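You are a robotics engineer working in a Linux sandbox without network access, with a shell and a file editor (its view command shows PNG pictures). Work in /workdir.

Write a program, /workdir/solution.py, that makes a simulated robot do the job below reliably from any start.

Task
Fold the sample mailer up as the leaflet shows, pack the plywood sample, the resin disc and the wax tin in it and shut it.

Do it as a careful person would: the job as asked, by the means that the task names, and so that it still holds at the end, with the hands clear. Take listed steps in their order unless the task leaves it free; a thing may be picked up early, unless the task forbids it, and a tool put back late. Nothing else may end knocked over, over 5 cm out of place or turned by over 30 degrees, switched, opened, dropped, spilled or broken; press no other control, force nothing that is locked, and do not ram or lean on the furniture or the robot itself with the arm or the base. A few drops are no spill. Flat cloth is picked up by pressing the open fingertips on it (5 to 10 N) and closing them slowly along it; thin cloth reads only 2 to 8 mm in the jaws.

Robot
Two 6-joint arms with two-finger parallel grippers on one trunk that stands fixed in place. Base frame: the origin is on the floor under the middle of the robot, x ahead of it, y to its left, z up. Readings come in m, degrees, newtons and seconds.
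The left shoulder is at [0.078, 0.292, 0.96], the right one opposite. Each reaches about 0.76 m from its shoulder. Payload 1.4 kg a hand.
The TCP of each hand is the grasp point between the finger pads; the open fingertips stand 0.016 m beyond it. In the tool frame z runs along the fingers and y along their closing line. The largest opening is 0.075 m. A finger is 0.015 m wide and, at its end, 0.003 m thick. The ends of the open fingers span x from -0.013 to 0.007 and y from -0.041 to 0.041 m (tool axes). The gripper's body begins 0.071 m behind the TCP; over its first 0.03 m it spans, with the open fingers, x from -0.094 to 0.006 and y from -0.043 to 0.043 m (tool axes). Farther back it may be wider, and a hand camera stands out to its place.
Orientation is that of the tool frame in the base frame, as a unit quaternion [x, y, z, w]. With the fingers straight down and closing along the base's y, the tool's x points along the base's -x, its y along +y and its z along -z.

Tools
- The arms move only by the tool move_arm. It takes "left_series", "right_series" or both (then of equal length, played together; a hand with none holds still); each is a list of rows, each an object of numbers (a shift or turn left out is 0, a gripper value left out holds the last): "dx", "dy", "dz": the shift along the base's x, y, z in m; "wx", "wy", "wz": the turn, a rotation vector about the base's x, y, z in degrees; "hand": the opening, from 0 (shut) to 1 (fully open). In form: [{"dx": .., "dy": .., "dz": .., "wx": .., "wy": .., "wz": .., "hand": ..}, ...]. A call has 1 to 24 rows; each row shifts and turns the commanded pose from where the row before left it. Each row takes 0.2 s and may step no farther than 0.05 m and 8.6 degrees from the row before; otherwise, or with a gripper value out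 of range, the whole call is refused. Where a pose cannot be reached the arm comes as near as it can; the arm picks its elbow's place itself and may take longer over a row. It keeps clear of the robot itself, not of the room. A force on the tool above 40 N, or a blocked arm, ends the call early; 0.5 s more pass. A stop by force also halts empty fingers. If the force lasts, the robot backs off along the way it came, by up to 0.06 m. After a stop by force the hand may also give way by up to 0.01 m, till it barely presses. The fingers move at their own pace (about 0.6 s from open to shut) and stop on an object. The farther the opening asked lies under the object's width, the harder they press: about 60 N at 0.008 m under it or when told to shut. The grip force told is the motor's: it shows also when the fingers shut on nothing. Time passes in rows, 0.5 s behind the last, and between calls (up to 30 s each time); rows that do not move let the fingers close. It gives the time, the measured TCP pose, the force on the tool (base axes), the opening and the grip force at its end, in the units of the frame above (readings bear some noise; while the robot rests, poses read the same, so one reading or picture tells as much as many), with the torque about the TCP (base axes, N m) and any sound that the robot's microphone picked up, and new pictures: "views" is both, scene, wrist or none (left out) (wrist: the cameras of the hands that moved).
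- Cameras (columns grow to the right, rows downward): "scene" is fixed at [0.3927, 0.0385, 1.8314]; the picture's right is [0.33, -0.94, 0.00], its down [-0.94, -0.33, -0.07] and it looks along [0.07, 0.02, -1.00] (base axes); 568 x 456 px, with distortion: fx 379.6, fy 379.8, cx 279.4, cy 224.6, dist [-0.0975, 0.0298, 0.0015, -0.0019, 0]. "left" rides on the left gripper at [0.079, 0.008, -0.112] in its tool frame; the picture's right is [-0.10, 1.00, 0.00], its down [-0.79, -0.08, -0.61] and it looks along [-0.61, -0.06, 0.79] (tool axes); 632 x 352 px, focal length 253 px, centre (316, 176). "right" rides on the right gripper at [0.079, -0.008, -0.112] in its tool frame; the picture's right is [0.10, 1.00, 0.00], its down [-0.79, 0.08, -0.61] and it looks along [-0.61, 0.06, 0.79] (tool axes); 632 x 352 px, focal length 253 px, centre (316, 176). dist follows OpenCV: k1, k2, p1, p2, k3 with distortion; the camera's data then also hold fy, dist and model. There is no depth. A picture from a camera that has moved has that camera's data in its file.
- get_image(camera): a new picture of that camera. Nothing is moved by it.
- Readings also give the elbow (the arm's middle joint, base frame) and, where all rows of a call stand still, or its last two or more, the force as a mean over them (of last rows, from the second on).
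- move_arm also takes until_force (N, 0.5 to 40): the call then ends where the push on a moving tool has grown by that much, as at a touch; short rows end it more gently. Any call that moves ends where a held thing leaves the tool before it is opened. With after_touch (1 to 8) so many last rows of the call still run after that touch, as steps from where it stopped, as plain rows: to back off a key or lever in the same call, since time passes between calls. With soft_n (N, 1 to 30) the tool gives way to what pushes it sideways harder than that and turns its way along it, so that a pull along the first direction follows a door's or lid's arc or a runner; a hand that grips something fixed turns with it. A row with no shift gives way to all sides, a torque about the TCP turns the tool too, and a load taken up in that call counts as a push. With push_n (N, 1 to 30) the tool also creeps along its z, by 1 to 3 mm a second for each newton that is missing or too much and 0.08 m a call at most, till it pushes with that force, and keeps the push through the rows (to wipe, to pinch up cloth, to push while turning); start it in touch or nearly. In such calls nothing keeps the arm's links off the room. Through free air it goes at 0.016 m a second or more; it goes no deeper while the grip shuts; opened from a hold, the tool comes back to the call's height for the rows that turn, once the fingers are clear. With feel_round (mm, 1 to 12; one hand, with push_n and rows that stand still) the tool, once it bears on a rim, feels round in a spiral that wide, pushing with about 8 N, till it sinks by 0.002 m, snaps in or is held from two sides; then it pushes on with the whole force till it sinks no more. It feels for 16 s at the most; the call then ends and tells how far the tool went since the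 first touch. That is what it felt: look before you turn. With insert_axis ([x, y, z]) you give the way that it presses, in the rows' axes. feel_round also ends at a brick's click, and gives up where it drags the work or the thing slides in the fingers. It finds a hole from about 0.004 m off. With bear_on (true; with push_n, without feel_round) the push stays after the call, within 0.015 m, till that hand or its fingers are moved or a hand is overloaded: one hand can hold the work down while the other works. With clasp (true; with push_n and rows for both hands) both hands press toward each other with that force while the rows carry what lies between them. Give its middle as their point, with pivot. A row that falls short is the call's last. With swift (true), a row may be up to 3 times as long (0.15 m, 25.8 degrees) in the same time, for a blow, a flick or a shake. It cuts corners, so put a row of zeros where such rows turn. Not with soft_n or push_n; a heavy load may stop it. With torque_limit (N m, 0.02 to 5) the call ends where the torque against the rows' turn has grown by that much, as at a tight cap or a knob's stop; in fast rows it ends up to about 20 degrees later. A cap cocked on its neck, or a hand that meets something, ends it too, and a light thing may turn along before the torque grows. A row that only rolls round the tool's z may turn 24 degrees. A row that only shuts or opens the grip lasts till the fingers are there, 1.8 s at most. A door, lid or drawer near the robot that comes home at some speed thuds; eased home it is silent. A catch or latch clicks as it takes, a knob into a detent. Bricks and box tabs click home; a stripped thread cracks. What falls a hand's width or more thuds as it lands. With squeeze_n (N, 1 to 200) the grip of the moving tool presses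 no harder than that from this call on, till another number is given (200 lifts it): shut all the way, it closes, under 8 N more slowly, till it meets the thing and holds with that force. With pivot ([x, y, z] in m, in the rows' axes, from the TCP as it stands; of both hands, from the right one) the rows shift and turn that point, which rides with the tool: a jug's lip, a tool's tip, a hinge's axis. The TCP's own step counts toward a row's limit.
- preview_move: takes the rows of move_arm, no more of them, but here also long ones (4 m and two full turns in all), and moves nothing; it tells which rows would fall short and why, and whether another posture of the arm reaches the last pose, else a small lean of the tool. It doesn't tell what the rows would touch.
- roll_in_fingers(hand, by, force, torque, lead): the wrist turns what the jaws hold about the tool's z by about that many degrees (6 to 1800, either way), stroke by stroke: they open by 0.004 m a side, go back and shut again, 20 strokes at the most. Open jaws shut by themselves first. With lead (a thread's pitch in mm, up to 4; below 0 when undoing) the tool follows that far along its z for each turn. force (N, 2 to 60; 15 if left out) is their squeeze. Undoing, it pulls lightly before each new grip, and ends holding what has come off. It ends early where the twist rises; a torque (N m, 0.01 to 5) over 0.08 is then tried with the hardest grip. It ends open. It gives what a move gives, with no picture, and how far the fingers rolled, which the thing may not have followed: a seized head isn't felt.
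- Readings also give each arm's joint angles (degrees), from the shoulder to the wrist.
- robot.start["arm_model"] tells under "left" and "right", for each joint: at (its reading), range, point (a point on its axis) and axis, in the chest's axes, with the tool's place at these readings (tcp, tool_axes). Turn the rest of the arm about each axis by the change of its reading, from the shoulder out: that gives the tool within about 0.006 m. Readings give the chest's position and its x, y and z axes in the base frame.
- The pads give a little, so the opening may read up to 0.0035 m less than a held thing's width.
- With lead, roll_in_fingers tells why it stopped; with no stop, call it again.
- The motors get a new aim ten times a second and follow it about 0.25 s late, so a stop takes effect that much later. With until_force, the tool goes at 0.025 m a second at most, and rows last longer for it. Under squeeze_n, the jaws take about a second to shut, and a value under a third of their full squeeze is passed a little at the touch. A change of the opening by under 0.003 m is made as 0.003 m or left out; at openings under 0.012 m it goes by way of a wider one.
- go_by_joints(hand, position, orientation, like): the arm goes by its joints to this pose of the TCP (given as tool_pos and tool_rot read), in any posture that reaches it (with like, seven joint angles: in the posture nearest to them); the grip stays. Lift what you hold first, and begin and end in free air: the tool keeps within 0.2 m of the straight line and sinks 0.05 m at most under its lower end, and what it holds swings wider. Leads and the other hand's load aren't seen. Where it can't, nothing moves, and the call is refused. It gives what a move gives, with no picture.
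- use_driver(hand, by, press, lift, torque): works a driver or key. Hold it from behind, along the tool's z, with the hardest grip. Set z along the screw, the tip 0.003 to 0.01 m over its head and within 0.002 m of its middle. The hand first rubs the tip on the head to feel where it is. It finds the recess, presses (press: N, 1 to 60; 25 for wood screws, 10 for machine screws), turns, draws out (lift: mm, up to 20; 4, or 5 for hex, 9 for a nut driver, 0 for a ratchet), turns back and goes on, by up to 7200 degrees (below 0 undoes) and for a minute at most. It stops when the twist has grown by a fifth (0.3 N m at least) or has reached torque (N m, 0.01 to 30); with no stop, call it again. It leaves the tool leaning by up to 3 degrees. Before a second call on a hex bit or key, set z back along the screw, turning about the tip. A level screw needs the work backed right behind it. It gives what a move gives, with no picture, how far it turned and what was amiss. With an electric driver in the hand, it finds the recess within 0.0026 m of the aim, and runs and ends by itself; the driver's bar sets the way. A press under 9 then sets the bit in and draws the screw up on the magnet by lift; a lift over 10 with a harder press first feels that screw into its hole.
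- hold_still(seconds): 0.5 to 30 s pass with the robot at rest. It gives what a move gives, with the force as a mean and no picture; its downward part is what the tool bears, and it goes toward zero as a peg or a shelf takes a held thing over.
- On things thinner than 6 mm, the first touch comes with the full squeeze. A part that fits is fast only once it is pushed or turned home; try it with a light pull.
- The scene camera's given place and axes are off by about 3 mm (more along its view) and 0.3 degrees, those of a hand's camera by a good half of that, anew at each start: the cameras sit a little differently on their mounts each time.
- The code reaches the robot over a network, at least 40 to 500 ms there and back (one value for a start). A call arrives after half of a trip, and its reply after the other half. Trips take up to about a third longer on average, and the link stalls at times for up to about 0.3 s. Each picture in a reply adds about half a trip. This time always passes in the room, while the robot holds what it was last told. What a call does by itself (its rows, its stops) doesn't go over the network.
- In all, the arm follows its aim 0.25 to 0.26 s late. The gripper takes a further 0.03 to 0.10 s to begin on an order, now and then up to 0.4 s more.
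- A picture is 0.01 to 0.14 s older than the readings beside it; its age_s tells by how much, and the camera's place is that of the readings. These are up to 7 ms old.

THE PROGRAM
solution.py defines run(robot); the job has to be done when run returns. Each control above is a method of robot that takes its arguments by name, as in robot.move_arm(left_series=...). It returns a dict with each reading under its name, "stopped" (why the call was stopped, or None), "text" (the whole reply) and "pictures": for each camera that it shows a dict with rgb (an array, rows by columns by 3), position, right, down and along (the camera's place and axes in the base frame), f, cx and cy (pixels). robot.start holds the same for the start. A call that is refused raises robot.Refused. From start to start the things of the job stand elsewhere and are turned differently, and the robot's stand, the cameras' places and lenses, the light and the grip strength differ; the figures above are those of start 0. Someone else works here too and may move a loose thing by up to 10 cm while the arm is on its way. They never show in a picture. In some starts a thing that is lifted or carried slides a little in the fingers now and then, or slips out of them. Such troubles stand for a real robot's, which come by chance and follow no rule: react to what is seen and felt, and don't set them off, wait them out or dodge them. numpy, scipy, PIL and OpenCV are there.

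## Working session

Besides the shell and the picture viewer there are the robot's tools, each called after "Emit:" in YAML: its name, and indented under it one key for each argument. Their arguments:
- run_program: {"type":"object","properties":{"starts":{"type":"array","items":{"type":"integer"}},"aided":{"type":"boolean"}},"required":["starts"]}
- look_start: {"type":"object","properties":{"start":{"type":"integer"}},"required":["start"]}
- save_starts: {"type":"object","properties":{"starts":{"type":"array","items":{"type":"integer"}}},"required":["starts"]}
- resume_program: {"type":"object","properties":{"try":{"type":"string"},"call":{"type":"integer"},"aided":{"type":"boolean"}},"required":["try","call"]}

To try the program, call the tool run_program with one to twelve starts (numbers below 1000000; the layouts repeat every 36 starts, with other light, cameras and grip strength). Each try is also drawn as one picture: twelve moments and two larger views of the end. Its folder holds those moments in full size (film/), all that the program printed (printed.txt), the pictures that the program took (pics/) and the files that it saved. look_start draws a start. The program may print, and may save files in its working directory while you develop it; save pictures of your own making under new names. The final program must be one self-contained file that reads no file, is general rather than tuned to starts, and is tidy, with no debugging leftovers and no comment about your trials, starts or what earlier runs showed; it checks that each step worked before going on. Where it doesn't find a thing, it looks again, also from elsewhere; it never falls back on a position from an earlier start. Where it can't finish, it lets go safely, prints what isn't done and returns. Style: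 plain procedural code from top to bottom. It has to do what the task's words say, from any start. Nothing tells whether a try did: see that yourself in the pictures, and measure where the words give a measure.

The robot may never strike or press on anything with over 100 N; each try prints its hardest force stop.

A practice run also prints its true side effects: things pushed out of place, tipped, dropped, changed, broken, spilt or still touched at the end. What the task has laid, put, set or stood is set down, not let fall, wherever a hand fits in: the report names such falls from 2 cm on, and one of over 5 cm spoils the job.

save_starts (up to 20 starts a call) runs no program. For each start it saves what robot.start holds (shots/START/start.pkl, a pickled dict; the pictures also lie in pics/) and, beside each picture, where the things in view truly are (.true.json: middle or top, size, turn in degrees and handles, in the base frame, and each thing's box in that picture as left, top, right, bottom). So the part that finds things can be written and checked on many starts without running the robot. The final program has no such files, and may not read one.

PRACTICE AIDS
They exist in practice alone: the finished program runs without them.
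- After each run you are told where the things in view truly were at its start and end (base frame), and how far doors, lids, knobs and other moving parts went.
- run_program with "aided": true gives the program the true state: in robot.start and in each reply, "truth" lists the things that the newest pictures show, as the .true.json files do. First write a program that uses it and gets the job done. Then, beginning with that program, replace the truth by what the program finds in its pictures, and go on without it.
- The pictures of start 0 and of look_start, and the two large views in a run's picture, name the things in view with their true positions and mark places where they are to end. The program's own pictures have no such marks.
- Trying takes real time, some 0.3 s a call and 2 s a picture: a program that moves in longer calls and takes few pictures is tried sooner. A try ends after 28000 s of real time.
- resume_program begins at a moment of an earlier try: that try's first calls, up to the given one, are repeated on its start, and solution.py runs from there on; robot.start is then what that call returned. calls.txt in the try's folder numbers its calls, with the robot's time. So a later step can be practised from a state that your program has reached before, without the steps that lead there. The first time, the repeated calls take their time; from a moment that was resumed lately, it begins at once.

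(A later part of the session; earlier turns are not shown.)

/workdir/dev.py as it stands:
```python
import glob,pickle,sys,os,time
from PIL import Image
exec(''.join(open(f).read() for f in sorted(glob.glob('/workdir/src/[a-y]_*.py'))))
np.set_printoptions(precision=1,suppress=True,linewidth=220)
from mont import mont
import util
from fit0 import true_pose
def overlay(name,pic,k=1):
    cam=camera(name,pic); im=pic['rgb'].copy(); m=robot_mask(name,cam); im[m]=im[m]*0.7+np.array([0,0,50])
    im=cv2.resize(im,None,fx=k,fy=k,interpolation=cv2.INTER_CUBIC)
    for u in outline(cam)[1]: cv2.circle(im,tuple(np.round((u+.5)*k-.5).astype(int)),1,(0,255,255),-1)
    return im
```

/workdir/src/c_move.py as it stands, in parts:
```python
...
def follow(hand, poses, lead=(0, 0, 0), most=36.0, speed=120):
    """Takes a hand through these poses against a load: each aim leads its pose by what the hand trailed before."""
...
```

```bash
cd /workdir && cat src/c_move.py src/f_fold.py src/z_debug.py exp.py build.sh
```

```text
# ---------------------------------------------------------------- moving
# A pose is (TCP position, tool axes, opening), truly, in the base frame.

def take(reply):
    S["reply"] = reply
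    return reply


def command_for(hand, position, tool):
    """The pose to ask for so that the hand truly gets to this one."""
    q = inverse(hand, position, tool)
    return forward(hand, q - S["x"][OFFSETS[hand]])[:2]


def aimed(hand):
    """The true pose that the hand was last sent to."""
    position, tool, opening = S["sent"][hand]
    return (*forward(hand, inverse(hand, position, tool) + S["x"][OFFSETS[hand]])[:2], opening)


def margin(hand, pose):
    """Degrees left to the nearest joint limit at this pose."""
    q = inverse(hand, pose[0], pose[1]) - S["x"][OFFSETS[hand]]
    return min((q - RANGE[:, 0]).min(), (RANGE[:, 1] - q).min())


def move(speed=150.0, **paths):
    """Takes one hand or both through their lists of poses, in step."""
    options = {key: paths.pop(key) for key in list(paths) if key not in HANDS}
    rows = {hand: [] for hand in paths}
    for k in range(max(len(path) for path in paths.values())):
        legs, count = {}, 1.0
        for hand, path in paths.items():
            position, tool, opening = path[min(k, len(path) - 1)]
            position, tool = command_for(hand, position, tool)
            shift, spin = position - S["sent"][hand][0], turn_between(S["sent"][hand][1], tool)
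            count = max(count, np.linalg.norm(shift) / (0.2 * speed), np.linalg.norm(spin) / 8.4)
            legs[hand], S["sent"][hand] = (shift, spin, opening), (position, tool, opening)
        count = int(np.ceil(count - 1e-6))
        for hand, (shift, spin, opening) in legs.items():
            values = [*(shift / count / 1000), *(spin / count), min(1.0, opening / 75)]
            rows[hand] += [dict(zip(("dx", "dy", "dz", "wx", "wy", "wz", "hand"), map(float, values)))] * count
    for first in range(0, max(len(series) for series in rows.values()), 24):
        reply = take(S["robot"].move_arm(**{hand + "_series": series[first:first + 24]
                                            for hand, series in rows.items()}, **options))
        if reply["stopped"] or "out of reach" in reply["text"]:
            for hand in HANDS:
                S["sent"][hand] = (*read_pose(hand), S["sent"][hand][2])
            return False
    return True


def shifted(pose, shift):
    return pose[0] + shift, pose[1], pose[2]


def touch_down(hand, depth=22.0):
    """Lowers the hand till it bears on something; returns how far that is below where it was."""
    top = aimed(hand)
    move(speed=15, until_force=8, **{hand: [shifted(top, [0, 0, -depth])]})
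    return top[0][2] - true_arm(hand)[0][2]


def held(heading, lean=0.0, toward=0.0):
    """Tool axes: the camera looks along heading, and the hand leans from upright towards a direction."""
    return turn([-lean * sin(toward), lean * cos(toward), 0]) @ turn([0, 0, heading]) @ DOWN


def at(hand, tip, tool, opening=0.0, finger=0):
    """A pose given in the mailer's frame as for the right hand, mirrored for the left.

    tip is the place of the middle between the fingertips, or, with finger, of the pad's end on that side."""
    position = np.array(tip, float) - tool @ (TIP + [0, finger * opening / 2, 0])
    if hand == "left":
        position, tool = position * [-1, 1, 1], np.diag([-1.0, 1, 1]) @ tool @ np.diag([1.0, -1, 1])
    r, origin = mailer_frame()
    return origin + r @ position, r @ tool, opening


def tip_of(hand, finger=0):
    """Where the fingertip is now, in the terms of at()."""
    position, tool, _, _ = true_arm(hand)
    r, origin = mailer_frame()
    side = -SIDE[hand]
    tip = position + tool @ (TIP + [0, side * finger * S["reply"][hand + "_opening"] * 500, 0])
    return r.T @ (tip - origin) * [side, 1, 1]


def look(*names):
    """Takes new pictures and refines the state from them; returns the best share of outline that was matched."""
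    best = 0.0
    for name in names:
        picture = S["robot"].get_image(camera=name)["pictures"][name]
        S["pictures"][name] = picture
        best = max(best, use_picture(name, picture))
    return best


def balls(hand, pose):
    """The hand and forearm as balls: centre and radius."""
    position, tool, _ = pose
    points = forward(hand, inverse(hand, position, tool))[2]
    local = np.array([[-3, 0, 0, 14], [-14, 0, -40, 26], [-20, 22, -86, 30], [-20, -22, -86, 30], [-68, 22, -86, 30],
                      [-68, -22, -86, 30], [-44, 0, -130, 40], [30, 0, -125, 18], [78, 0, -120, 22]], float)
    links = [[*points[4], 45], [*(points[3] + points[4]) / 2, 45]]
    links += [[*(points[3] + (points[2] - points[3]) * k / 5), 45] for k in range(6)]
    return np.vstack([np.c_[position + local[:, :3] @ tool.T, local[:, 3]], links])


def apart(a, b):
    return (np.linalg.norm(a[:, None, :3] - b[:, :3], axis=2) - a[:, 3:] - b[:, 3]).min()


def reachable(hand, pose):
    """Whether the arm gets to this pose with its joints off their limits and its wrist off the chest."""
    if margin(hand, pose) < 5:
        return False
    wrist = balls(hand, pose)[:11]
    beyond = np.maximum(0, np.c_[wrist[:, 0] - 125, abs(wrist[:, 1]) - 400, abs(wrist[:, 2] - 890) - 30])
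    return (np.linalg.norm(beyond, axis=1) - wrist[:, 3]).min() > 25




def go(hand, *poses, speed=150.0, **options):
    return move(speed, **{hand: list(poses)}, **options)


def finger_skin(opening):
    """Points on the surface of both fingers, in the tool frame."""
    z = np.arange(14, -60, -1.5)
    back, thick = (np.interp(-z, (-14, 12, 60), values) for values in ((-5, -25.6, -60), (2.3, 6.4, 24)))
    return np.vstack([np.c_[back + (7 - back) * a, s * (opening / 2 + thick * b), z]
                      for a in (0, 0.33, 0.67, 1) for b in (0, 1) for s in (1, -1)])


def against(hand, panel, spot, angles, tool, gap=0.0, opening=0.0, finger=0, level=False):
    """The pose in which a finger just touches a panel's outer face, its tip opposite a spot of the flat blank.

    As in at(), all is given as for the right hand. With level, the finger is not put lower than the spot."""
    r, shift = panel_frames(angles)[panel]
    away = -r[:, 2]
    if level and away[2] < 0:
        away = away * [1, 1, 0] / np.hypot(*away[:2])
    skin, ray = finger_skin(opening), r.T @ away
    skin = [*spot, 0] + (skin[finger * skin[:, 1] >= 0] - TIP - [0, finger * opening / 2, 0]) @ (r.T @ tool).T
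    backs = -skin[:, 2] / ray[2]
    corners = cv2.convexHull(PANELS[panel][3][:, :2].astype(np.float32))[:, 0]
    runs, offsets = np.roll(corners, -1, 0) - corners, (skin + backs[:, None] * ray)[:, None, :2] - corners
    inside = (runs[:, 0] * offsets[..., 1] - runs[:, 1] * offsets[..., 0] >= 0).all(1)
    return at(hand, r @ [*spot, 0] + shift + away * (backs[inside].max(initial=0) + gap), tool, opening, finger)


def hold(hand, spot, tool, force=16):
    """Presses the card down at a spot, and keeps pressing while the other hand works."""
    go(hand, at(hand, (*spot, 70), tool), at(hand, (*spot, 9), tool))
    take(S["robot"].move_arm(**{hand + "_series": [{}] * 5}, push_n=force, bear_on=True, insert_axis=[0, 0, -1]))


def let_go(hand, rise=50.0):
    go(hand, shifted(aimed(hand), [0, 0, rise]))
    S["sent"][hand] = shifted((*read_pose(hand), S["sent"][hand][2]), [0, 0, 2])


def follow(hand, poses, lead=(0, 0, 0), most=36.0, speed=120):
    """Takes a hand through these poses against a load: each aim leads its pose by what the hand trailed before."""
    lead = np.array(lead, float)
    for pose in poses:
        go(hand, shifted(pose, lead), speed=speed)
        lead = lead + 0.8 * (pose[0] - true_arm(hand)[0])
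        lead *= min(1.0, most / (np.linalg.norm(lead) + 1e-6))
        if S.get('talk'): snap('scene'); say(f'miss {pose[0] - true_arm(hand)[0]} lead {lead}', hand)
    return lead


# ---------------------------------------------------------------- folding

def wait(seconds):
    take(S["robot"].hold_still(seconds=seconds))


def poke(hand, name, y, tool, lift):
    """Gets a flat panel to stand off the table, by a push on its edge and a quick lift through the given places."""
    def pad(x, z):
        return at(hand, (x, y, z), tool, 60, -1)

    edge = 135.5 if name == "wing" else 219.0
    go(hand, pad(edge + 8, 45))
    look(hand)
    for push in (18, 21, 24, 24):
        go(hand, pad(edge + 7, 10))
        level = 10 - touch_down(hand)
        go(hand, pad(edge + 6, level), pad(edge - push, level), speed=40)
        say(f'push {push} level {level:.1f}', hand, finger=-1)
        go(hand, *[pad(x - push, z + level) for x, z in lift], speed=250)
        wait(2)
        say('up', hand, finger=-1)
        go(hand, pad(edge, lift[-1][1]), pad(edge + 12, 45))
        expect({hand + " " + name: 20}, 12)
        may_have_slid(1.5, 0.7)
        look(hand)
        say('free', hand, finger=-1); est()
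        if folds()[hand + " " + name] > 15:
            return
    raise Trouble(f"the {hand} {name} did not come up")


def lid_tool(angle):
    return held(*[np.interp(angle, [0, 40, 75, 110, 146], values) for values in
                  ([65, 62, 85, 130, 170], [52, 52, 48, 42, 35], [-25, -27, -10, 10, 20])])


def lift_by_wing(hand, crease, angle):
    """Slides a finger under the raised wing to its root, and bends the blank up about a crease that is held down."""
    tool = held(80, 54, -12)

    def root(lift, x=80):
        return at(hand, turn([lift, 0, 0]) @ [x, 165 - crease, 0] + [0, crease, 0], tool)

    go(hand, at(hand, (150, 165, 60), tool), at(hand, (146, 165, 5), tool))
    go(hand, at(hand, (89, 165, 5), tool), speed=60)
    say('wedged', hand)
    go(hand, root(5, 84), *map(root, np.linspace(12, angle, 7)), speed=120)
    wait(3)
    snap('scene'); say('lifted', hand)
    go(hand, *map(root, np.linspace(angle, 22, 6)[1:]))
    go(hand, root(18, 150))


def own_folds(hand, **changes):
    """The creases' angles with this hand's end of the box taken as the right one."""
    angles = {name.replace(hand, "right"): angle for name, angle in folds().items() if OTHER[hand] not in name}
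    return {**angles, **{name if name in PANELS else "right " + name.replace("_", " "): angle
                         for name, angle in changes.items()}}
# ==== development only
import pickle, copy, time, os
np.set_printoptions(precision=1, suppress=True, linewidth=220)
LOG=[]; MOVES=[]; T0=time.time()
SHORT={'front wall':'front','back wall':'back','lid':'lid','tuck flap':'flap'}
for _h in HANDS:
    SHORT.update({_h+' '+a:_h+' '+b for a,b in (('front ear','front ear'),('back ear','back ear'),('lid wing','wing'),('outer wall','outer'),('wall top','top'),('inner wall','inner'))})
def abbr(n): return ''.join(w[0] for w in n.split()).upper() if ' ' in n else n
def truth_of(r):
    T={t['name']:t for t in (r.get('truth') or [])}
    return T,{SHORT[k[14:]]:t['now'] for k,t in T.items() if k[14:] in SHORT}
def say(tag,*hands,**kw):
    r=S['reply']; T,A=truth_of(r); m=T.get('sample mailer')
    print(f"#{S.get('n',0)} {r['time']:.0f}s/{time.time()-T0:.0f} {tag}",*[f"{h[0].upper()} {tip_of(h,kw.get('finger',0))} F{np.array(r[h+'_force'])} o{r[h+'_opening']*1000:.0f}" for h in hands],
          ' '.join(f"{abbr(k)}={A[k]:.1f}" for k in CREASES if k in A and abs(A[k])>=0.3), (f"M{np.array(m['centre'])*1000} {m['yaw']:.0f} t{m['tilt']}" if m else ''),flush=True)
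def est(tag=''):
    sd=np.sqrt(np.diag(S['cov']))[FOLDS]
    print('   est',tag,S['x'][POSE],' '.join(f"{abbr(k)}={a:.0f}~{s:.0f}" for (k,a),s in zip(folds().items(),sd) if abs(a)>=2),flush=True)
_take=take
def take(reply):
    S['n']=S.get('n',0)+1
    extra=[x for x in reply['text'].split('\n') if x and not x.startswith(('left_','right_','time','chest','stops so far')) and 'joints allow' not in x]
    if any('as much as was asked' in x for x in extra): pass
    elif extra or reply['stopped']: print('   !!',S['n'],[x[:260] for x in extra] or reply['stopped'],flush=True)
    MOVES.append((S['n'],copy.deepcopy(S['sent']),{k:v for k,v in reply.items() if k!='pictures'},S['x'].copy()))
    return _take(reply)
_use=use_picture
def use_picture(name,picture):
    S['n']=S.get('n',0)+1
    before=(S['x'].copy(),S['cov'].copy(),dict(S['grey']))
    share=_use(name,picture)
    LOG.append(dict(n=S['n'],name=name,picture=picture,reply={k:v for k,v in S['reply'].items() if k!='pictures'},before=before,x=S['x'].copy(),share=share))
    if share<0.7: print('   pic',S['n'],name,round(share,2))
    return share
def checkpoint():
    pickle.dump({k:v for k,v in S.items() if k!='robot'},open(f"state_{S['n']}.pkl",'wb')); print('   checkpoint',S['n'],flush=True)
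def restore(robot,path):
    S.update(pickle.load(open(path,'rb'))); S['robot']=robot; S['reply']=dict(S['reply'],**{k:v for k,v in robot.start.items() if k!='pictures'}) if 'left_tool_pos' in robot.start else S['reply']
def aided_start(robot):
    start_state(); S.update(robot=robot,reply=robot.start,pictures={},n=0)
    S['sent']={h:(*read_pose(h),75.0) for h in HANDS}
    m=truth_of(robot.start)[0]['sample mailer']
    for j,v in enumerate([m['centre'][0]*1000,m['centre'][1]*1000,m['yaw']]): reset(j,v,0.6)
def snap(*names):
    for n in names:
        r=S['robot'].get_image(camera=n); S['n']+=1
        if 'truth' in r: S['reply']=dict(S['reply'],truth=r['truth'])
def run(robot):
    try: experiment(robot)
    finally: pickle.dump(LOG,open('log.pkl','wb')); pickle.dump(MOVES,open('moves.pkl','wb'))
def sync():
    """aided: take mailer pose and folds from the truth"""
    T,A=truth_of(S['reply']); m=T.get('sample mailer')
    if m:
        for j,v in enumerate([m['centre'][0]*1000,m['centre'][1]*1000,m['yaw']]): reset(j,v,0.6)
    expect(A,0.5)


def experiment(robot):
    restore(robot,'/workdir/runs/034_start15/state_51.pkl'); a,b='right','left'; S['talk']=1
    let_go(a); H=held(180,30,0); hold(a,(45,22),H,30); look(b); say('hold',a); est()
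    f=folds()['front']; T=held(180,38,0)
    P=lambda t,gap=0:against(b,'front',(38,-46.5-np.interp(t,[28,60,90],[26,38,47])),own_folds(b,front=t),T,gap,level=True)
    go(b,shifted(P(f,12),[0,0,50]),P(f,12)); say('before',b)
    r,_=mailer_frame()
    follow(b,[P(t) for t in (f+6,48,62,77,92,107,122,136,148,150)],r@[0,12,0])
    wait(4); say('held',a,b); go(b,*[P(t,4) for t in (130,110,90,75)]); go(b,at(b,(100,-100,90),T))
    expect({'front':86},6); may_have_slid(3,2); look('scene',b); say('front up',a,b); est()
    checkpoint()
    let_go(a); H=held(90,30,-5); go(a,at(a,(60,10,110),H)); hold(a,(150,25),H,28); say('hold',a)
    k=folds()['back']
    P=lambda t,gap=0:against(b,'flap',(64,215),own_folds(b,back=t,lid=np.interp(t,[k,k+20],[0,10])),lid_tool(t),gap)
    go(b,at(b,(170,60,150),lid_tool(k)),shifted(P(k,12),r@[-SIDE[b]*70,0,0]),P(k,12)); say('before',b)
    follow(b,[P(t) for t in (k+10,70,90,108,124,136,142)])
    wait(4); say('held',a,b); go(b,*[P(t,4) for t in (125,105,85,65)]); go(b,shifted(P(65,4),r@[-SIDE[b]*90,0,0]))
    expect({'back':85,'lid':2},6); may_have_slid(3,2); look('scene',b); say('back up',a,b); est()
    checkpoint()
#!/bin/bash
# build.sh exp.py : development build
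cd /workdir; cat src/[a-y]_*.py src/z_debug.py $1 > solution.py; python3 -m py_compile solution.py && date
```

```bash
cd /workdir
cat mock.py chk.py; cat runs/035_start15/printed.txt | tail -50; ls runs/035_start15 runs/035_start15/pics | head -80
```

```text
# mock.py [x y yaw] : runs solution.py on a kinematic robot; tells reach, chest, table, hand-hand and (with -p) panel gaps
import sys,os,pickle,numpy as np,traceback
args=[a for a in sys.argv[1:] if not a.startswith('-') or a[1].isdigit()]; PAN='-p' in sys.argv; VERB='-v' in sys.argv
pose=[float(a) for a in args[:3]] if args else [393,75,-89]
os.makedirs('/tmp/mock',exist_ok=True); os.chdir('/tmp/mock')
exec(open('/workdir/solution.py').read())
_c=open('/workdir/chk.py').read(); exec(_c[_c.index('from scipy.spatial'):_c.index('def place(')])
class Mock:
    class Refused(Exception): pass
    def __init__(s):
        s.start=pickle.load(open('/workdir/shots/15/start.pkl','rb')); s.t=0; s.n=0
        s.start['truth']=[dict(name='sample mailer',centre=[pose[0]/1000,pose[1]/1000,.741],yaw=pose[2],tilt=0)]
        s.p={h:[np.array(s.start[h+'_tool_pos'])*1000,Rotation.from_quat(s.start[h+'_tool_rot']).as_matrix(),75.] for h in HANDS}
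    def reply(s,stopped=None):
        r=dict(s.start,time=s.t,stopped=stopped,text='',pictures={})
        for h,(p,t,o) in s.p.items():
            r.update({h+'_tool_pos':p/1000,h+'_tool_rot':Rotation.from_matrix(t).as_quat(),h+'_opening':o/1000,h+'_joint angles':np.insert(inverse(h,p,t),2,0)})
        return r
    def move_arm(s,**k):
        ser={h:k[h+'_series'] for h in HANDS if h+'_series' in k}; n=max(map(len,ser.values())); assert 1<=n<=24
        s.t+=.6; worst={}; stop=None
        def note(key,v,lim):
            if v<lim: worst[key]=min(worst.get(key,99),round(v))
        for i in range(n):
            s.t+=.2
            for h,rows in ser.items():
                r=rows[i]; d=np.array([r.get(a,0) for a in('dx','dy','dz')])*1000; w=np.array([r.get(a,0) for a in('wx','wy','wz')],float)
                assert np.linalg.norm(d)<=50.01 and np.linalg.norm(w)<=8.6,(d,w)
                P=s.p[h]; P[0]=P[0]+d; P[1]=turn(w)@P[1]; P[2]=r.get('hand',P[2]/75)*75
                low=min((P[0]+P[1]@(TIP+[0,f*P[2]/2,0]))[2] for f in(1,-1))-TABLE
                if 'until_force' in k and low<0: P[0][2]-=low; stop='touch'
                if 'push_n' in k and low<15: P[0][2]-=low-3
                q=inverse(h,P[0],P[1]); m=np.minimum(q-RANGE[:,0],RANGE[:,1]-q); note(f'{h[0]} j{m.argmin()+1}',m.min(),10)
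                if i%2==0 or i==n-1:
                    c=chest_gap(h,P); note(f'{h[0]} chest {c[1]}',c[0],32); c=table_gap(h,P); note(f'{h[0]} table {c[1]}',c[0],12)
                    if PAN:
                        for kk,v in panel_gaps(h,P,folds(),4).items(): note(f'{h[0]} {kk}',v,4)
            if i%2==0 or i==n-1:
                if apart(balls('left',s.p['left']),balls('right',s.p['right']))<45:
                    g=hands_gap(s.p['left'],s.p['right']); note(f'hands {g[1]}-{g[2]}',g[0],28)
            if stop: break
        if worst:
            st=[f"{f.name}:{f.lineno}" for f in traceback.extract_stack() if f.filename=='<string>' and f.name not in('move','go','run')][-2:]
            print('  WARN',st,worst)
        return s.reply(stop)
    def hold_still(s,seconds): s.t+=seconds; return s.reply()
    def get_image(s,camera): s.t+=.3; return dict(s.reply(),pictures=s.start['pictures'])
def use_picture(name,picture): return 1.0
if not VERB: say=est=lambda *a,**k:None
checkpoint=lambda:None
_restore=restore
def restore(robot,path):
    _restore(robot,path); S['x'][19:]=0
    for h in HANDS: robot.p[h]=[*map(np.array,S['sent'][h][:2]),S['sent'][h][2]]
    if args: S['x'][POSE]=pose
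    S['reply']=robot.reply()
m=Mock(); run(m); print('mock ok, sim time',round(m.t))
# offline clearance checks
exec(open('/workdir/dev.py').read())
from scipy.spatial import cKDTree, ConvexHull
def hull_pts(P,step=5):
    out=[]
    for tri in ConvexHull(P,qhull_options='QJ').simplices:
        a,b,c=P[tri]; n=int(max(np.linalg.norm(a-b),np.linalg.norm(a-c),np.linalg.norm(b-c))/step)+1
        for i in range(n+1):
            for j in range(n+1-i): out.append(a+(b-a)*i/n+(c-a)*j/n)
    out=np.array(out); return out[np.unique(np.round(out/3),axis=0,return_index=True)[1]]
_HP={}
def hand_pts(op):
    op=round(op/3)*3
    if op not in _HP:
        H=hand_hulls(op); _HP[op]=(hull_pts(H[0],7),np.vstack([hull_pts(h,4) for h in H[1:]]))
    return _HP[op]
def line(a,b,r,n=10): return np.c_[np.linspace(a,b,n),np.full(n,r)]
def arm_spheres(hand,pose):
    p,t,op=pose; q=inverse(hand,p,t); _,_,J,_=forward(hand,q); body,fing=hand_pts(op); s=SIDE[hand]
    L=lambda v:p+t@np.array(v,float)
    return {'finger':np.c_[p+fing@t.T,np.zeros(len(fing))],'body':np.c_[p+body@t.T,np.zeros(len(body))],
      'motor':line(L([-44,0,-125]),J[4],38),'cam':line(L([0,0,-130]),L([85,8*s,-120]),16),'wrist':line(J[4],J[3],45),'fore':line(J[2],J[3],42,20),'upper':line(J[1],J[2],45,20)}
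def gap(A,B):
    if A[0,3]==0 and B[0,3]==0: return cKDTree(A[:,:3]).query(B[:,:3])[0].min()
    return cKDTree(A[:,:3]).query(B[:,:3])[0].min()-A[0,3]-B[0,3]
def hands_gap(pl,pr):
    A,B=arm_spheres('left',pl),arm_spheres('right',pr)
    return min((gap(a,b),ka,kb) for ka,a in A.items() for kb,b in B.items())
def chest_gap(hand,pose):
    A=arm_spheres(hand,pose); best=[]
    for k,a in A.items():
        if k in('upper',): continue
        d=np.maximum(0,np.maximum(np.array([-130,-400,860])-a[:,:3],a[:,:3]-[125,400,920])); best.append(((np.linalg.norm(d,axis=1)-a[:,3]).min(),k))
    return min(best)
def table_gap(hand,pose):
    return min(((a[:,2]-a[:,3]).min()-TABLE,k) for k,a in arm_spheres(hand,pose).items() if k!='finger')
def panel_gaps(hand,pose,angles,limit=10):
    r,o=mailer_frame(); F=panel_frames(angles); out={}
    A=arm_spheres(hand,pose)
    for n,(a,b) in F.items():
        poly=PANELS[n][3][:,:2]; e=np.roll(poly,-1,0)-poly; nn=np.c_[e[:,1],-e[:,0]]/np.linalg.norm(e,axis=1)[:,None]
        if n=='front': poly=poly[[0,-3,-2,-1]]; e=np.roll(poly,-1,0)-poly; nn=np.c_[e[:,1],-e[:,0]]/np.linalg.norm(e,axis=1)[:,None]
        for k,P in A.items():
            l=((P[:,:3]-o)@r-b)@a
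            d2=((l[:,None,:2]-poly)*nn).sum(2).max(1); dz=abs(l[:,2]-CARD/2)-CARD/2
            d=np.where((d2<0)&(dz<0),np.maximum(d2,dz),np.hypot(np.maximum(d2,0),np.maximum(dz,0)))-P[:,3]
            if d.min()<limit: out[n+'/'+k]=round(float(d.min()))
    return out
def place(x,y,yaw):
    start_state(); S['x'][POSE]=x,y,yaw
def report(tag,angles=None,**poses):
    txt=tag+': '
    for h,p in poses.items():
        q=inverse(h,p[0],p[1]); m=np.minimum(q-RANGE[:,0],RANGE[:,1]-q); c=chest_gap(h,p); t=table_gap(h,p)
        txt+=f"{h[0].upper()} m{m.min():.0f}(j{m.argmin()+1})"+(f" chest{c[0]:.0f}{c[1]}" if c[0]<60 else '')+(f" table{t[0]:.0f}{t[1]}" if t[0]<30 else '')+' '
        if angles is not None: txt+=str(panel_gaps(h,p,angles))+' '
    if len(poses)==2:
        g=hands_gap(poses['left'],poses['right']); txt+=f"hands {g[0]:.0f} {g[1]}-{g[2]}"
    print(txt)

def tipm(hand,pose,finger=0):
    r,o=mailer_frame(); s=-SIDE[hand]
    return r.T@(pose[0]+pose[1]@(TIP+[0,s*finger*pose[2]/2,0])-o)*[s,1,1]
def mir(A): return {k.replace('right','LL').replace('left','right').replace('LL','left'):v for k,v in A.items()}
#55 83s/134 hold R [46.2 19.8  0.3] F[-3.8 -8.3 30.8] o0 front=28.2 back=40.5 lid=1.0 LFE=0.4 M[399.  75. 741.] -92 t0
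   est  [397.6  76.7 -92. ] front=29~1 back=42~1 LW=30~5
#56 85s/137 before L [  38.7 -114.    12.7] F[-0.1 -0.5  2.1] o0 front=28.2 back=40.5 lid=1.0 LFE=0.4 M[399.  75. 741.] -92 t0
#58 86s/141 miss [ 0.3 -0.7  0.5] lead [12.2 -1.   0.4] L [  38.7 -101.9   15.9] F[-4.8  0.5 -0.1] o0 front=30.1 back=40.5 lid=1.0 LFE=0.4 M[399.  76. 741.] -92 t0
#60 88s/144 miss [ 3.3 -0.7  2.4] lead [14.9 -1.5  2.3] L [ 38.7 -96.8  22.9] F[-2.9  0.1 -2.7] o0 front=38.1 back=40.5 lid=1.0 LFE=0.4 M[399.  76. 741.] -92 t0
#62 89s/150 miss [ 2.9 -1.1  0.4] lead [17.1 -2.4  2.6] L [ 39.1 -84.8  34.3] F[-6.4  2.1  1.6] o0 front=55.0 back=40.5 lid=1.0 LFE=0.4 M[399.  76. 741.] -92 t0
#64 90s/154 miss [ 2.7 -1.3  1.1] lead [19.3 -3.4  3.5] L [ 39.4 -69.9  41.8] F[-7.8  2.2  1.4] o0 front=72.2 back=40.5 lid=1.0 LFE=0.4 M[399.  76. 741.] -92 t0
#66 91s/160 miss [-1.8 -0.5 -0.1] lead [17.9 -3.9  3.4] L [ 38.9 -49.9  48.4] F[-9.4  1.8 -0.1] o0 front=89.3 back=40.0 lid=0.8 LFE=0.4 LO=0.3 M[400.  76. 741.] -93 t0
#68 92s/165 miss [-1.2 -0.3  0.2] lead [16.9 -4.1  3.6] L [ 38.6 -36.8  47.2] F[-7.7  1.8  0.7] o0 front=102.3 back=40.0 lid=0.8 LFE=0.4 LO=0.3 M[400.  76. 741.] -93 t0
#70 93s/170 miss [ 1.9 -0.1 -0.7] lead [18.5 -4.1  3. ] L [ 38.3 -28.9  44.5] F[-9.1  1.8  2.5] o0 front=110.7 back=40.0 lid=0.8 LFE=0.4 LO=0.3 M[400.  77. 741.] -93 t0
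#72 94s/174 miss [ 0.1  0.3 -0.4] lead [18.6 -3.9  2.7] L [ 37.9 -17.7  38.2] F[-7.1  2.1  2.2] o0 front=128.2 back=40.0 LFE=0.4 LO=0.3 M[400.  77. 741.] -93 t0
#74 96s/180 miss [ 2.3  0.4 -2.1] lead [20.4 -3.5  1. ] L [ 37.6 -13.1  33.1] F[-8.4  3.8  7.7] o0 front=137.0 back=40.0 LFE=-4.3 RFE=-4.3 M[401.  77. 741.] -93 t0
#76 97s/185 miss [ 2.3  0.6 -2.3] lead [22.3 -3.  -0.8] L [ 37.4 -12.2  32. ] F[-7.2  3.1  8.3] o0 front=139.0 back=40.0 LFE=-8.5 RFE=-8.5 M[401.  77. 741.] -93 t0
#77 102s/196 held R [44.6 21.4  0.2] F[-4.6 -8.7 28.3] o0 L [ 37.4 -12.   32. ] F[-5.9  2.8  8.6] o0 front=139.1 back=40.0 LFE=-9.0 RFE=-9.0 M[401.  77. 741.] -93 t0
#81 105s/209 front up R [46.5 19.4  0.3] F[-5.3 -9.7 30.5] o0 L [  94.2 -100.8   89.7] F[ 3.3 -1.  -1.3] o0 front=81.2 back=40.0 lid=0.8 LFE=-0.9 RFE=-0.9 M[401.  77. 741.] -93 t0
   est  [400.4  78.9 -92.7] front=81~1 back=42~1 LW=30~4
   checkpoint 81
#85 113s/228 hold R [146.6  24.4  -0.9] F[  0.  -10.5  23. ] o0 front=81.1 back=39.4 LFE=-0.9 RFE=-0.9 RT=1.6 M[402.  81. 742.] -93 t0
#86 119s/242 before L [ 64.2 200.   79. ] F[ 4.3  1.4 -0.9] o0 back=39.4 lid=0.8 LW=31.3 RFE=-0.9 RO=0.9 RT=1.9 M[402.  85. 744.] -93 t1
#88 120s/246 miss [-1.1 -0.9  2.8] lead [-0.9 -0.8  2.2] L [ 65.  164.4 123.7] F[10.2  0.4 -1.9] o0 back=51.7 lid=1.8 LW=31.3 RFE=-0.9 RO=3.1 RT=2.0 M[402.  85. 747.] -93 t3
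#90 122s/254 miss [-1.3 -0.7 -0.1] lead [-1.9 -1.4  2.1] L [ 64.8 101.1 162.2] F[ 0.9  0.3 -2.6] o0 back=72.2 lid=4.9 LW=31.2 RFE=-0.9 RBE=-1.5 RO=2.9 RT=2.7 M[402.  85. 749.] -93 t4
#92 123s/261 miss [-1.9 -0.2 -1.3] lead [-3.5 -1.5  1.1] L [ 64.2  36.8 170.8] F[-3.1  0.5 -0.6] o0 back=90.4 lid=6.5 flap=0.3 LW=31.2 RFE=-0.9 RBE=-1.3 RO=2.7 RT=2.7 M[398.  87. 747.] -92 t3
#94 125s/267 miss [-0.4  2.5 -2.1] lead [-3.8  0.5 -0.6] L [ 61.4 -16.4 159.6] F[8.  0.7 0.8] o0 lid=6.7 flap=0.3 LFE=-0.9 LW=31.2 RFE=-0.9 RBE=-1.3 RT=2.7 M[394.  88. 742.] -90 t0
#96 127s/274 miss [1.9 1.5 0.1] lead [-2.3  1.7 -0.5] L [ 62.3 -60.1 133.2] F[ 5.6  0.7 -1.1] o0 front=81.1 lid=6.7 flap=0.3 LFE=-0.9 LW=31.2 RFE=-0.9 RBE=-1.3 RT=2.7 M[394.  88. 742.] -90 t0
#98 128s/278 miss [ 1.4  1.5 -0.7] lead [-1.1  2.9 -1.1] L [ 62.3 -85.1 108.7] F[ 5.4 -1.2  0.4] o0 front=81.1 lid=8.4 flap=0.3 LFE=-0.9 LW=31.2 RFE=-0.9 RBE=-1.4 RT=2.7 M[394.  88. 742.] -90 t0
#100 129s/284 miss [ 0.1  1.3 -1.4] lead [-1.1  4.  -2.2] L [ 62.4 -94.5  95. ] F[-2.6 -0.4  2.6] o0 front=80.1 lid=13.8 flap=1.0 LFE=-0.9 LW=26.9 RFE=-0.9 RBE=-3.3 RT=2.7 M[394.  88. 742.] -90 t0
#101 134s/296 held R [138.1  24.   -2. ] F[ -1.4 -11.2  27.4] o0 L [ 62.6 -95.1  94.7] F[-0.7 -0.2  2.2] o0 front=79.4 lid=12.7 flap=1.0 LFE=-0.9 LW=26.7 RFE=-0.9 RBE=-5.2 RT=2.7 M[394.  89. 742.] -90 t0
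   pic 105 left 0.0
#105 139s/315 back up R [149.1  24.4  -2.1] F[ -1.3 -13.   27.6] o0 L [137.5 135.6 154.6] F[-8.7 -1.5 -1.3] o0 back=78.9 lid=1.4 flap=1.0 LBE=-1.1 LW=26.7 RFE=-0.8 RBE=-1.1 RT=2.7 M[394.  89. 742.] -90 t0
   est  [393.2  89.4 -90. ] front=81~1 back=79~2 LW=29~3
   checkpoint 105
runs/035_start15:
calls.txt
film
film.png
log.pkl
moves.pkl
pics
printed.txt
solution.py
state_105.pkl
state_81.pkl

runs/035_start15/pics:
067_left.json
067_left.png
072_left.json
072_left.png
075_scene.json
075_scene.png
077_scene.json
077_scene.png
079_scene.json
079_scene.png
081_scene.json
081_scene.png
083_scene.json
083_scene.png
085_scene.json
085_scene.png
087_scene.json
087_scene.png
089_scene.json
089_scene.png
091_scene.json
091_scene.png
093_scene.json
093_scene.png
098_scene.json
098_scene.png
099_left.json
099_left.png
108_scene.json
108_scene.png
110_scene.json
110_scene.png
112_scene.json
112_scene.png
114_scene.json
114_scene.png
116_scene.json
116_scene.png
118_scene.json
118_scene.png
120_scene.json
120_scene.png
125_scene.json
125_scene.png
126_left.json
126_left.png
```

```bash
cd /workdir && cat slide_draft.py dev.py util.py top.py mont.py; sed -n '/^def experiment/,$p' runs/031_start15/solution.py;  sed -n '/^def experiment/,$p' runs/034_start15/solution.py
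```

```text
# ---------------------------------------------------------------- sliding the flat blank

def placed(pose, points):
    """Where points of the blank lie in the base frame when it has this pose."""
    return np.asarray(points, float)[..., :2] @ turn([0, 0, pose[2]])[:2, :2].T + pose[:2]


def pressing(hand, point, height):
    """Shut fingers on a point, the hand leaning towards its shoulder."""
    bearing = np.degrees(np.arctan2(point[1] - 300 * SIDE[hand], point[0] - 60))
    tool = held(bearing, 22, bearing + 180 - 25 * SIDE[hand])
    return np.array([*point, TABLE + height]) - tool @ TIP, tool, 0.0


def press_points(path):
    """A point of the blank for each hand that it can press on all along this path, or None."""
    spots = [(x, y) for x in (-190, -130, -65, 0, 65, 130, 190) for y in (-15, 15)]
    spots += [(x, y) for x in (-65, 0, 65) for y in (-72, 75, 150)] + [(-45, 215), (45, 215)]
    tracks = {hand: [] for hand in HANDS}
    for hand in HANDS:
        for spot in spots:
            track = np.array([placed(pose, spot) for pose in path])
            poses = [pressing(hand, point, 0) for point in track]
            if track[:, 0].min() > S["edge"] + 20 and all(reachable(hand, pose) for pose in poses):
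                tracks[hand].append((spot, [balls(hand, pose) for pose in poses]))
    best, choice = 0, None
    for left, left_balls in tracks["left"]:
        for right, right_balls in tracks["right"]:
            span = min(260, np.hypot(left[0] - right[0], left[1] - right[1]))
            gap = min(90, *map(apart, left_balls, right_balls))
            if span > 110 and gap > 35 and span * gap > best:
                best, choice = span * gap, {"left": left, "right": right}
    return choice


def slide_along(path):
    """Slides the blank along as much of the path as both hands can follow in one stroke."""
    for end in range(len(path), 1, -1):
        spots = press_points(path[:end])
        if spots:
            break
    else:
        raise Trouble("the hands cannot reach the blank")

    def over(poses, height):
        return {hand: [pressing(hand, placed(pose, spots[hand]), height[hand]) for pose in poses] for hand in HANDS}

    print(spots, end, len(path))
    move(**over(path[:1], dict.fromkeys(HANDS, 60)))
    move(**over(path[:1], dict.fromkeys(HANDS, 15)))
    level = {hand: 15 - touch_down(hand) - 2 for hand in HANDS}
    say(f'touched {level}', 'left', 'right')
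    move(speed=30, **over(path[:1], level))
    say('pressed', 'left', 'right')
    for k in range(1, end, 2):
        move(speed=90, **over(path[k:k + 2], level), **S['opt'])
        say(f'slid {path[k + 1]}', 'left', 'right')
    move(**over(path[end - 1:end], dict.fromkeys(HANDS, 60)))
    for hand in HANDS:
        S["sent"][hand] = (*read_pose(hand), 0.0)
    S["x"][POSE] = path[end - 1]
    may_have_slid(8, 3)


import glob,pickle,sys,os,time
from PIL import Image
exec(''.join(open(f).read() for f in sorted(glob.glob('/workdir/src/[a-y]_*.py'))))
np.set_printoptions(precision=1,suppress=True,linewidth=220)
from mont import mont
import util
from fit0 import true_pose
def overlay(name,pic,k=1):
    cam=camera(name,pic); im=pic['rgb'].copy(); m=robot_mask(name,cam); im[m]=im[m]*0.7+np.array([0,0,50])
    im=cv2.resize(im,None,fx=k,fy=k,interpolation=cv2.INTER_CUBIC)
    for u in outline(cam)[1]: cv2.circle(im,tuple(np.round((u+.5)*k-.5).astype(int)),1,(0,255,255),-1)
    return im
import json,pickle,numpy as np,cv2
from PIL import Image
def truth(s):
    T={}
    for c in ['scene','left','right']:
        for t in json.load(open(f'shots/{s}/pics/000_{c}.true.json'))['things']: T[t['name']]=t
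    return T
def start(s): return pickle.load(open(f'shots/{s}/start.pkl','rb'))
def project(cam,P):
    P=np.asarray(P,float); d=P-np.array(cam['position'])
    z=d@np.array(cam['along']); x=d@np.array(cam['right'])/z; y=d@np.array(cam['down'])/z
    if cam.get('dist') is not None:
        k1,k2,p1,p2,k3=cam['dist']; r2=x*x+y*y; g=1+k1*r2+k2*r2**2+k3*r2**3
        x,y=x*g+2*p1*x*y+p2*(r2+2*x*x),y*g+p1*(r2+2*y*y)+2*p2*x*y
    return np.stack([cam['f']*x+cam['cx'],cam.get('fy',cam['f'])*y+cam['cy']],-1)
def rect(cam,c,yaw,xr,yr,res,z=0.743):
    xs=np.arange(xr[0],xr[1],res); ys=np.arange(yr[1],yr[0],-res)
    X,Y=np.meshgrid(xs,ys); a=np.radians(yaw)
    P=np.stack([c[0]+X*np.cos(a)-Y*np.sin(a),c[1]+X*np.sin(a)+Y*np.cos(a),np.full_like(X,z)],-1)
    uv=project(cam,P).astype(np.float32)
    return cv2.remap(cam['rgb'],uv[...,0],uv[...,1],cv2.INTER_CUBIC)
import util,cv2,numpy as np,sys
from PIL import Image
def top(cam,res=0.004,z=0.74):
    xs=np.arange(0.95,0.05,-res); ys=np.arange(0.65,-0.65,-res)
    X,Y=np.meshgrid(xs,ys,indexing='ij')
    uv=util.project(cam,np.stack([X,Y,np.full_like(X,z)],-1)).astype(np.float32)
    im=cv2.remap(cam['rgb'],uv[...,0],uv[...,1],cv2.INTER_AREA)
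    for x in (0.2,0.4,0.6,0.8): cv2.line(im,(0,int((0.95-x)/res)),(999,int((0.95-x)/res)),(0,200,255) if x!=0.4 else (255,0,0),1)
    for y in (-0.3,0,0.3): cv2.line(im,(int((0.65-y)/res),0),(int((0.65-y)/res),999),(0,200,255),1)
    return im
if __name__=='__main__':
  ims=[]
  for s in range(36):
    im=top(util.start(s)['pictures']['scene']); cv2.putText(im,str(s),(3,15),0,0.5,(255,255,0),1); ims.append(im)
  Image.fromarray(np.vstack([np.hstack(ims[i:i+6]) for i in range(0,36,6)])).save('v/a.png')
import sys,glob
from PIL import Image,ImageDraw
def mont(fs,out='v/a.png',cols=3,scale=1):
    ims=[Image.open(f) if isinstance(f,str) else Image.fromarray(f) for f in fs]
    w=int(max(i.width for i in ims)*scale);h=int(max(i.height for i in ims)*scale)
    W=Image.new('RGB',(w*cols,h*((len(ims)+cols-1)//cols)))
    for k,i in enumerate(ims):
        W.paste(i.resize((int(i.width*scale),int(i.height*scale)),Image.LANCZOS),((k%cols)*w,(k//cols)*h))
        if isinstance(fs[k],str): ImageDraw.Draw(W).text(((k%cols)*w+3,(k//cols)*h+3),fs[k].split('/')[-1],fill=(255,255,0))
    W.save(out)
if __name__=='__main__': mont(sys.argv[3:],cols=int(sys.argv[1]),scale=float(sys.argv[2]))
def experiment(robot):
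    aided_start(robot)
    H=held(120,24,-45); T=held(90,22,-77); a,b='right','left'
    move(left=[at(b,(140,150,110),T,60)],right=[at(a,(60,80,130),H,50)]); look('left','right')
    hold(a,(30,125),H); say('hold',a)
    poke(b,'wing',166,T,[(130,22),(121,36)])
    let_go(a)
    H=held(175,16,-40); go(a,at(a,(40,30,90),H)); hold(a,(-10,-59),H,20); say('hold',a)
    checkpoint()
    W=held(80,52,-12); w=folds()[b+' wing']
    x=87+48.5*cos(w)-(48.5*sin(w)-7)/1.1
    go(b,at(b,(150,160,40),W),at(b,(146,160,5),W)); go(b,at(b,(x,160,5),W),speed=40); say(f'under {x:.0f}',b)
    def lifted(angle):
        return at(b,turn([angle,0,0])@np.array([x,160+46.5,0])+[0,-46.5,0],W)
    for angs in ((10,20,30),(40,50,60,68)):
        go(b,*map(lifted,angs)); snap('scene'); say(f'lift {angs[-1]}',a,b)
    wait(4); go(b,*map(lifted,(60,50,40,30,20,10,2))); snap('scene'); say('down',a,b)
    let_go(a); say('free',a,b)
    H=held(180,34,-15); hold(a,(45,20),H,20); say('hold',a)
    checkpoint()
    def lifted(angle):
        return at(b,turn([angle,0,0])@np.array([x,160-46.5,0])+[0,46.5,0],W)
    for angs in ((10,20),(30,40),(50,60),(70,80)):
        go(b,*map(lifted,angs)); snap('scene'); say(f'lift {angs[-1]}',a,b)
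    wait(3); go(b,*map(lifted,(70,60,50,40,30))); snap('scene'); say('down',a,b)
    checkpoint()
def experiment(robot):
    restore(robot,'/workdir/runs/031_start15/state_25.pkl'); a,b='right','left'
    lift_by_wing(b,-46.5,74)
    go(a,shifted(aimed(a),[0,0,12]),speed=15); let_go(a); go(b,at(b,(170,100,120),held(80,30,-12)))
    expect({'front':30,b+' wing':32},6); may_have_slid(10,4); look('scene',a,b); say('front set',a,b); est()
    H=held(180,34,-15); hold(a,(45,20),H,20); may_have_slid(2,1); look(b); say('hold',a); est()
    lift_by_wing(b,46.5,82)
    F=lambda t:held(180,33,0)
    go(b,at(b,(190,100,110),held(120,33,0)),at(b,(100,-115,90),F(0)))
    expect({'back':42,'lid':3,b+' wing':32},6); may_have_slid(3,2); look('scene',b); say('back set',a,b); est()
    checkpoint()
    f=folds()['front']; P=lambda angs,lead,speed=100:push(b,'front',(45,-91),'front',angs,F,lead,True,speed)
    P([f],-10); say('before',b)
    for angs in ((f+5,50),(65,80),(95,110),(125,140),(150,)):
        P(angs,6); snap('scene'); say(f'front {angs[-1]}',a,b)
    wait(4); say('held',b); P((130,110,90,70),0); go(b,at(b,(100,-100,90),F(0)))
    expect({'front':86},6); may_have_slid(3,2); look('scene',b); say('front up',a,b); est()
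    checkpoint()
```

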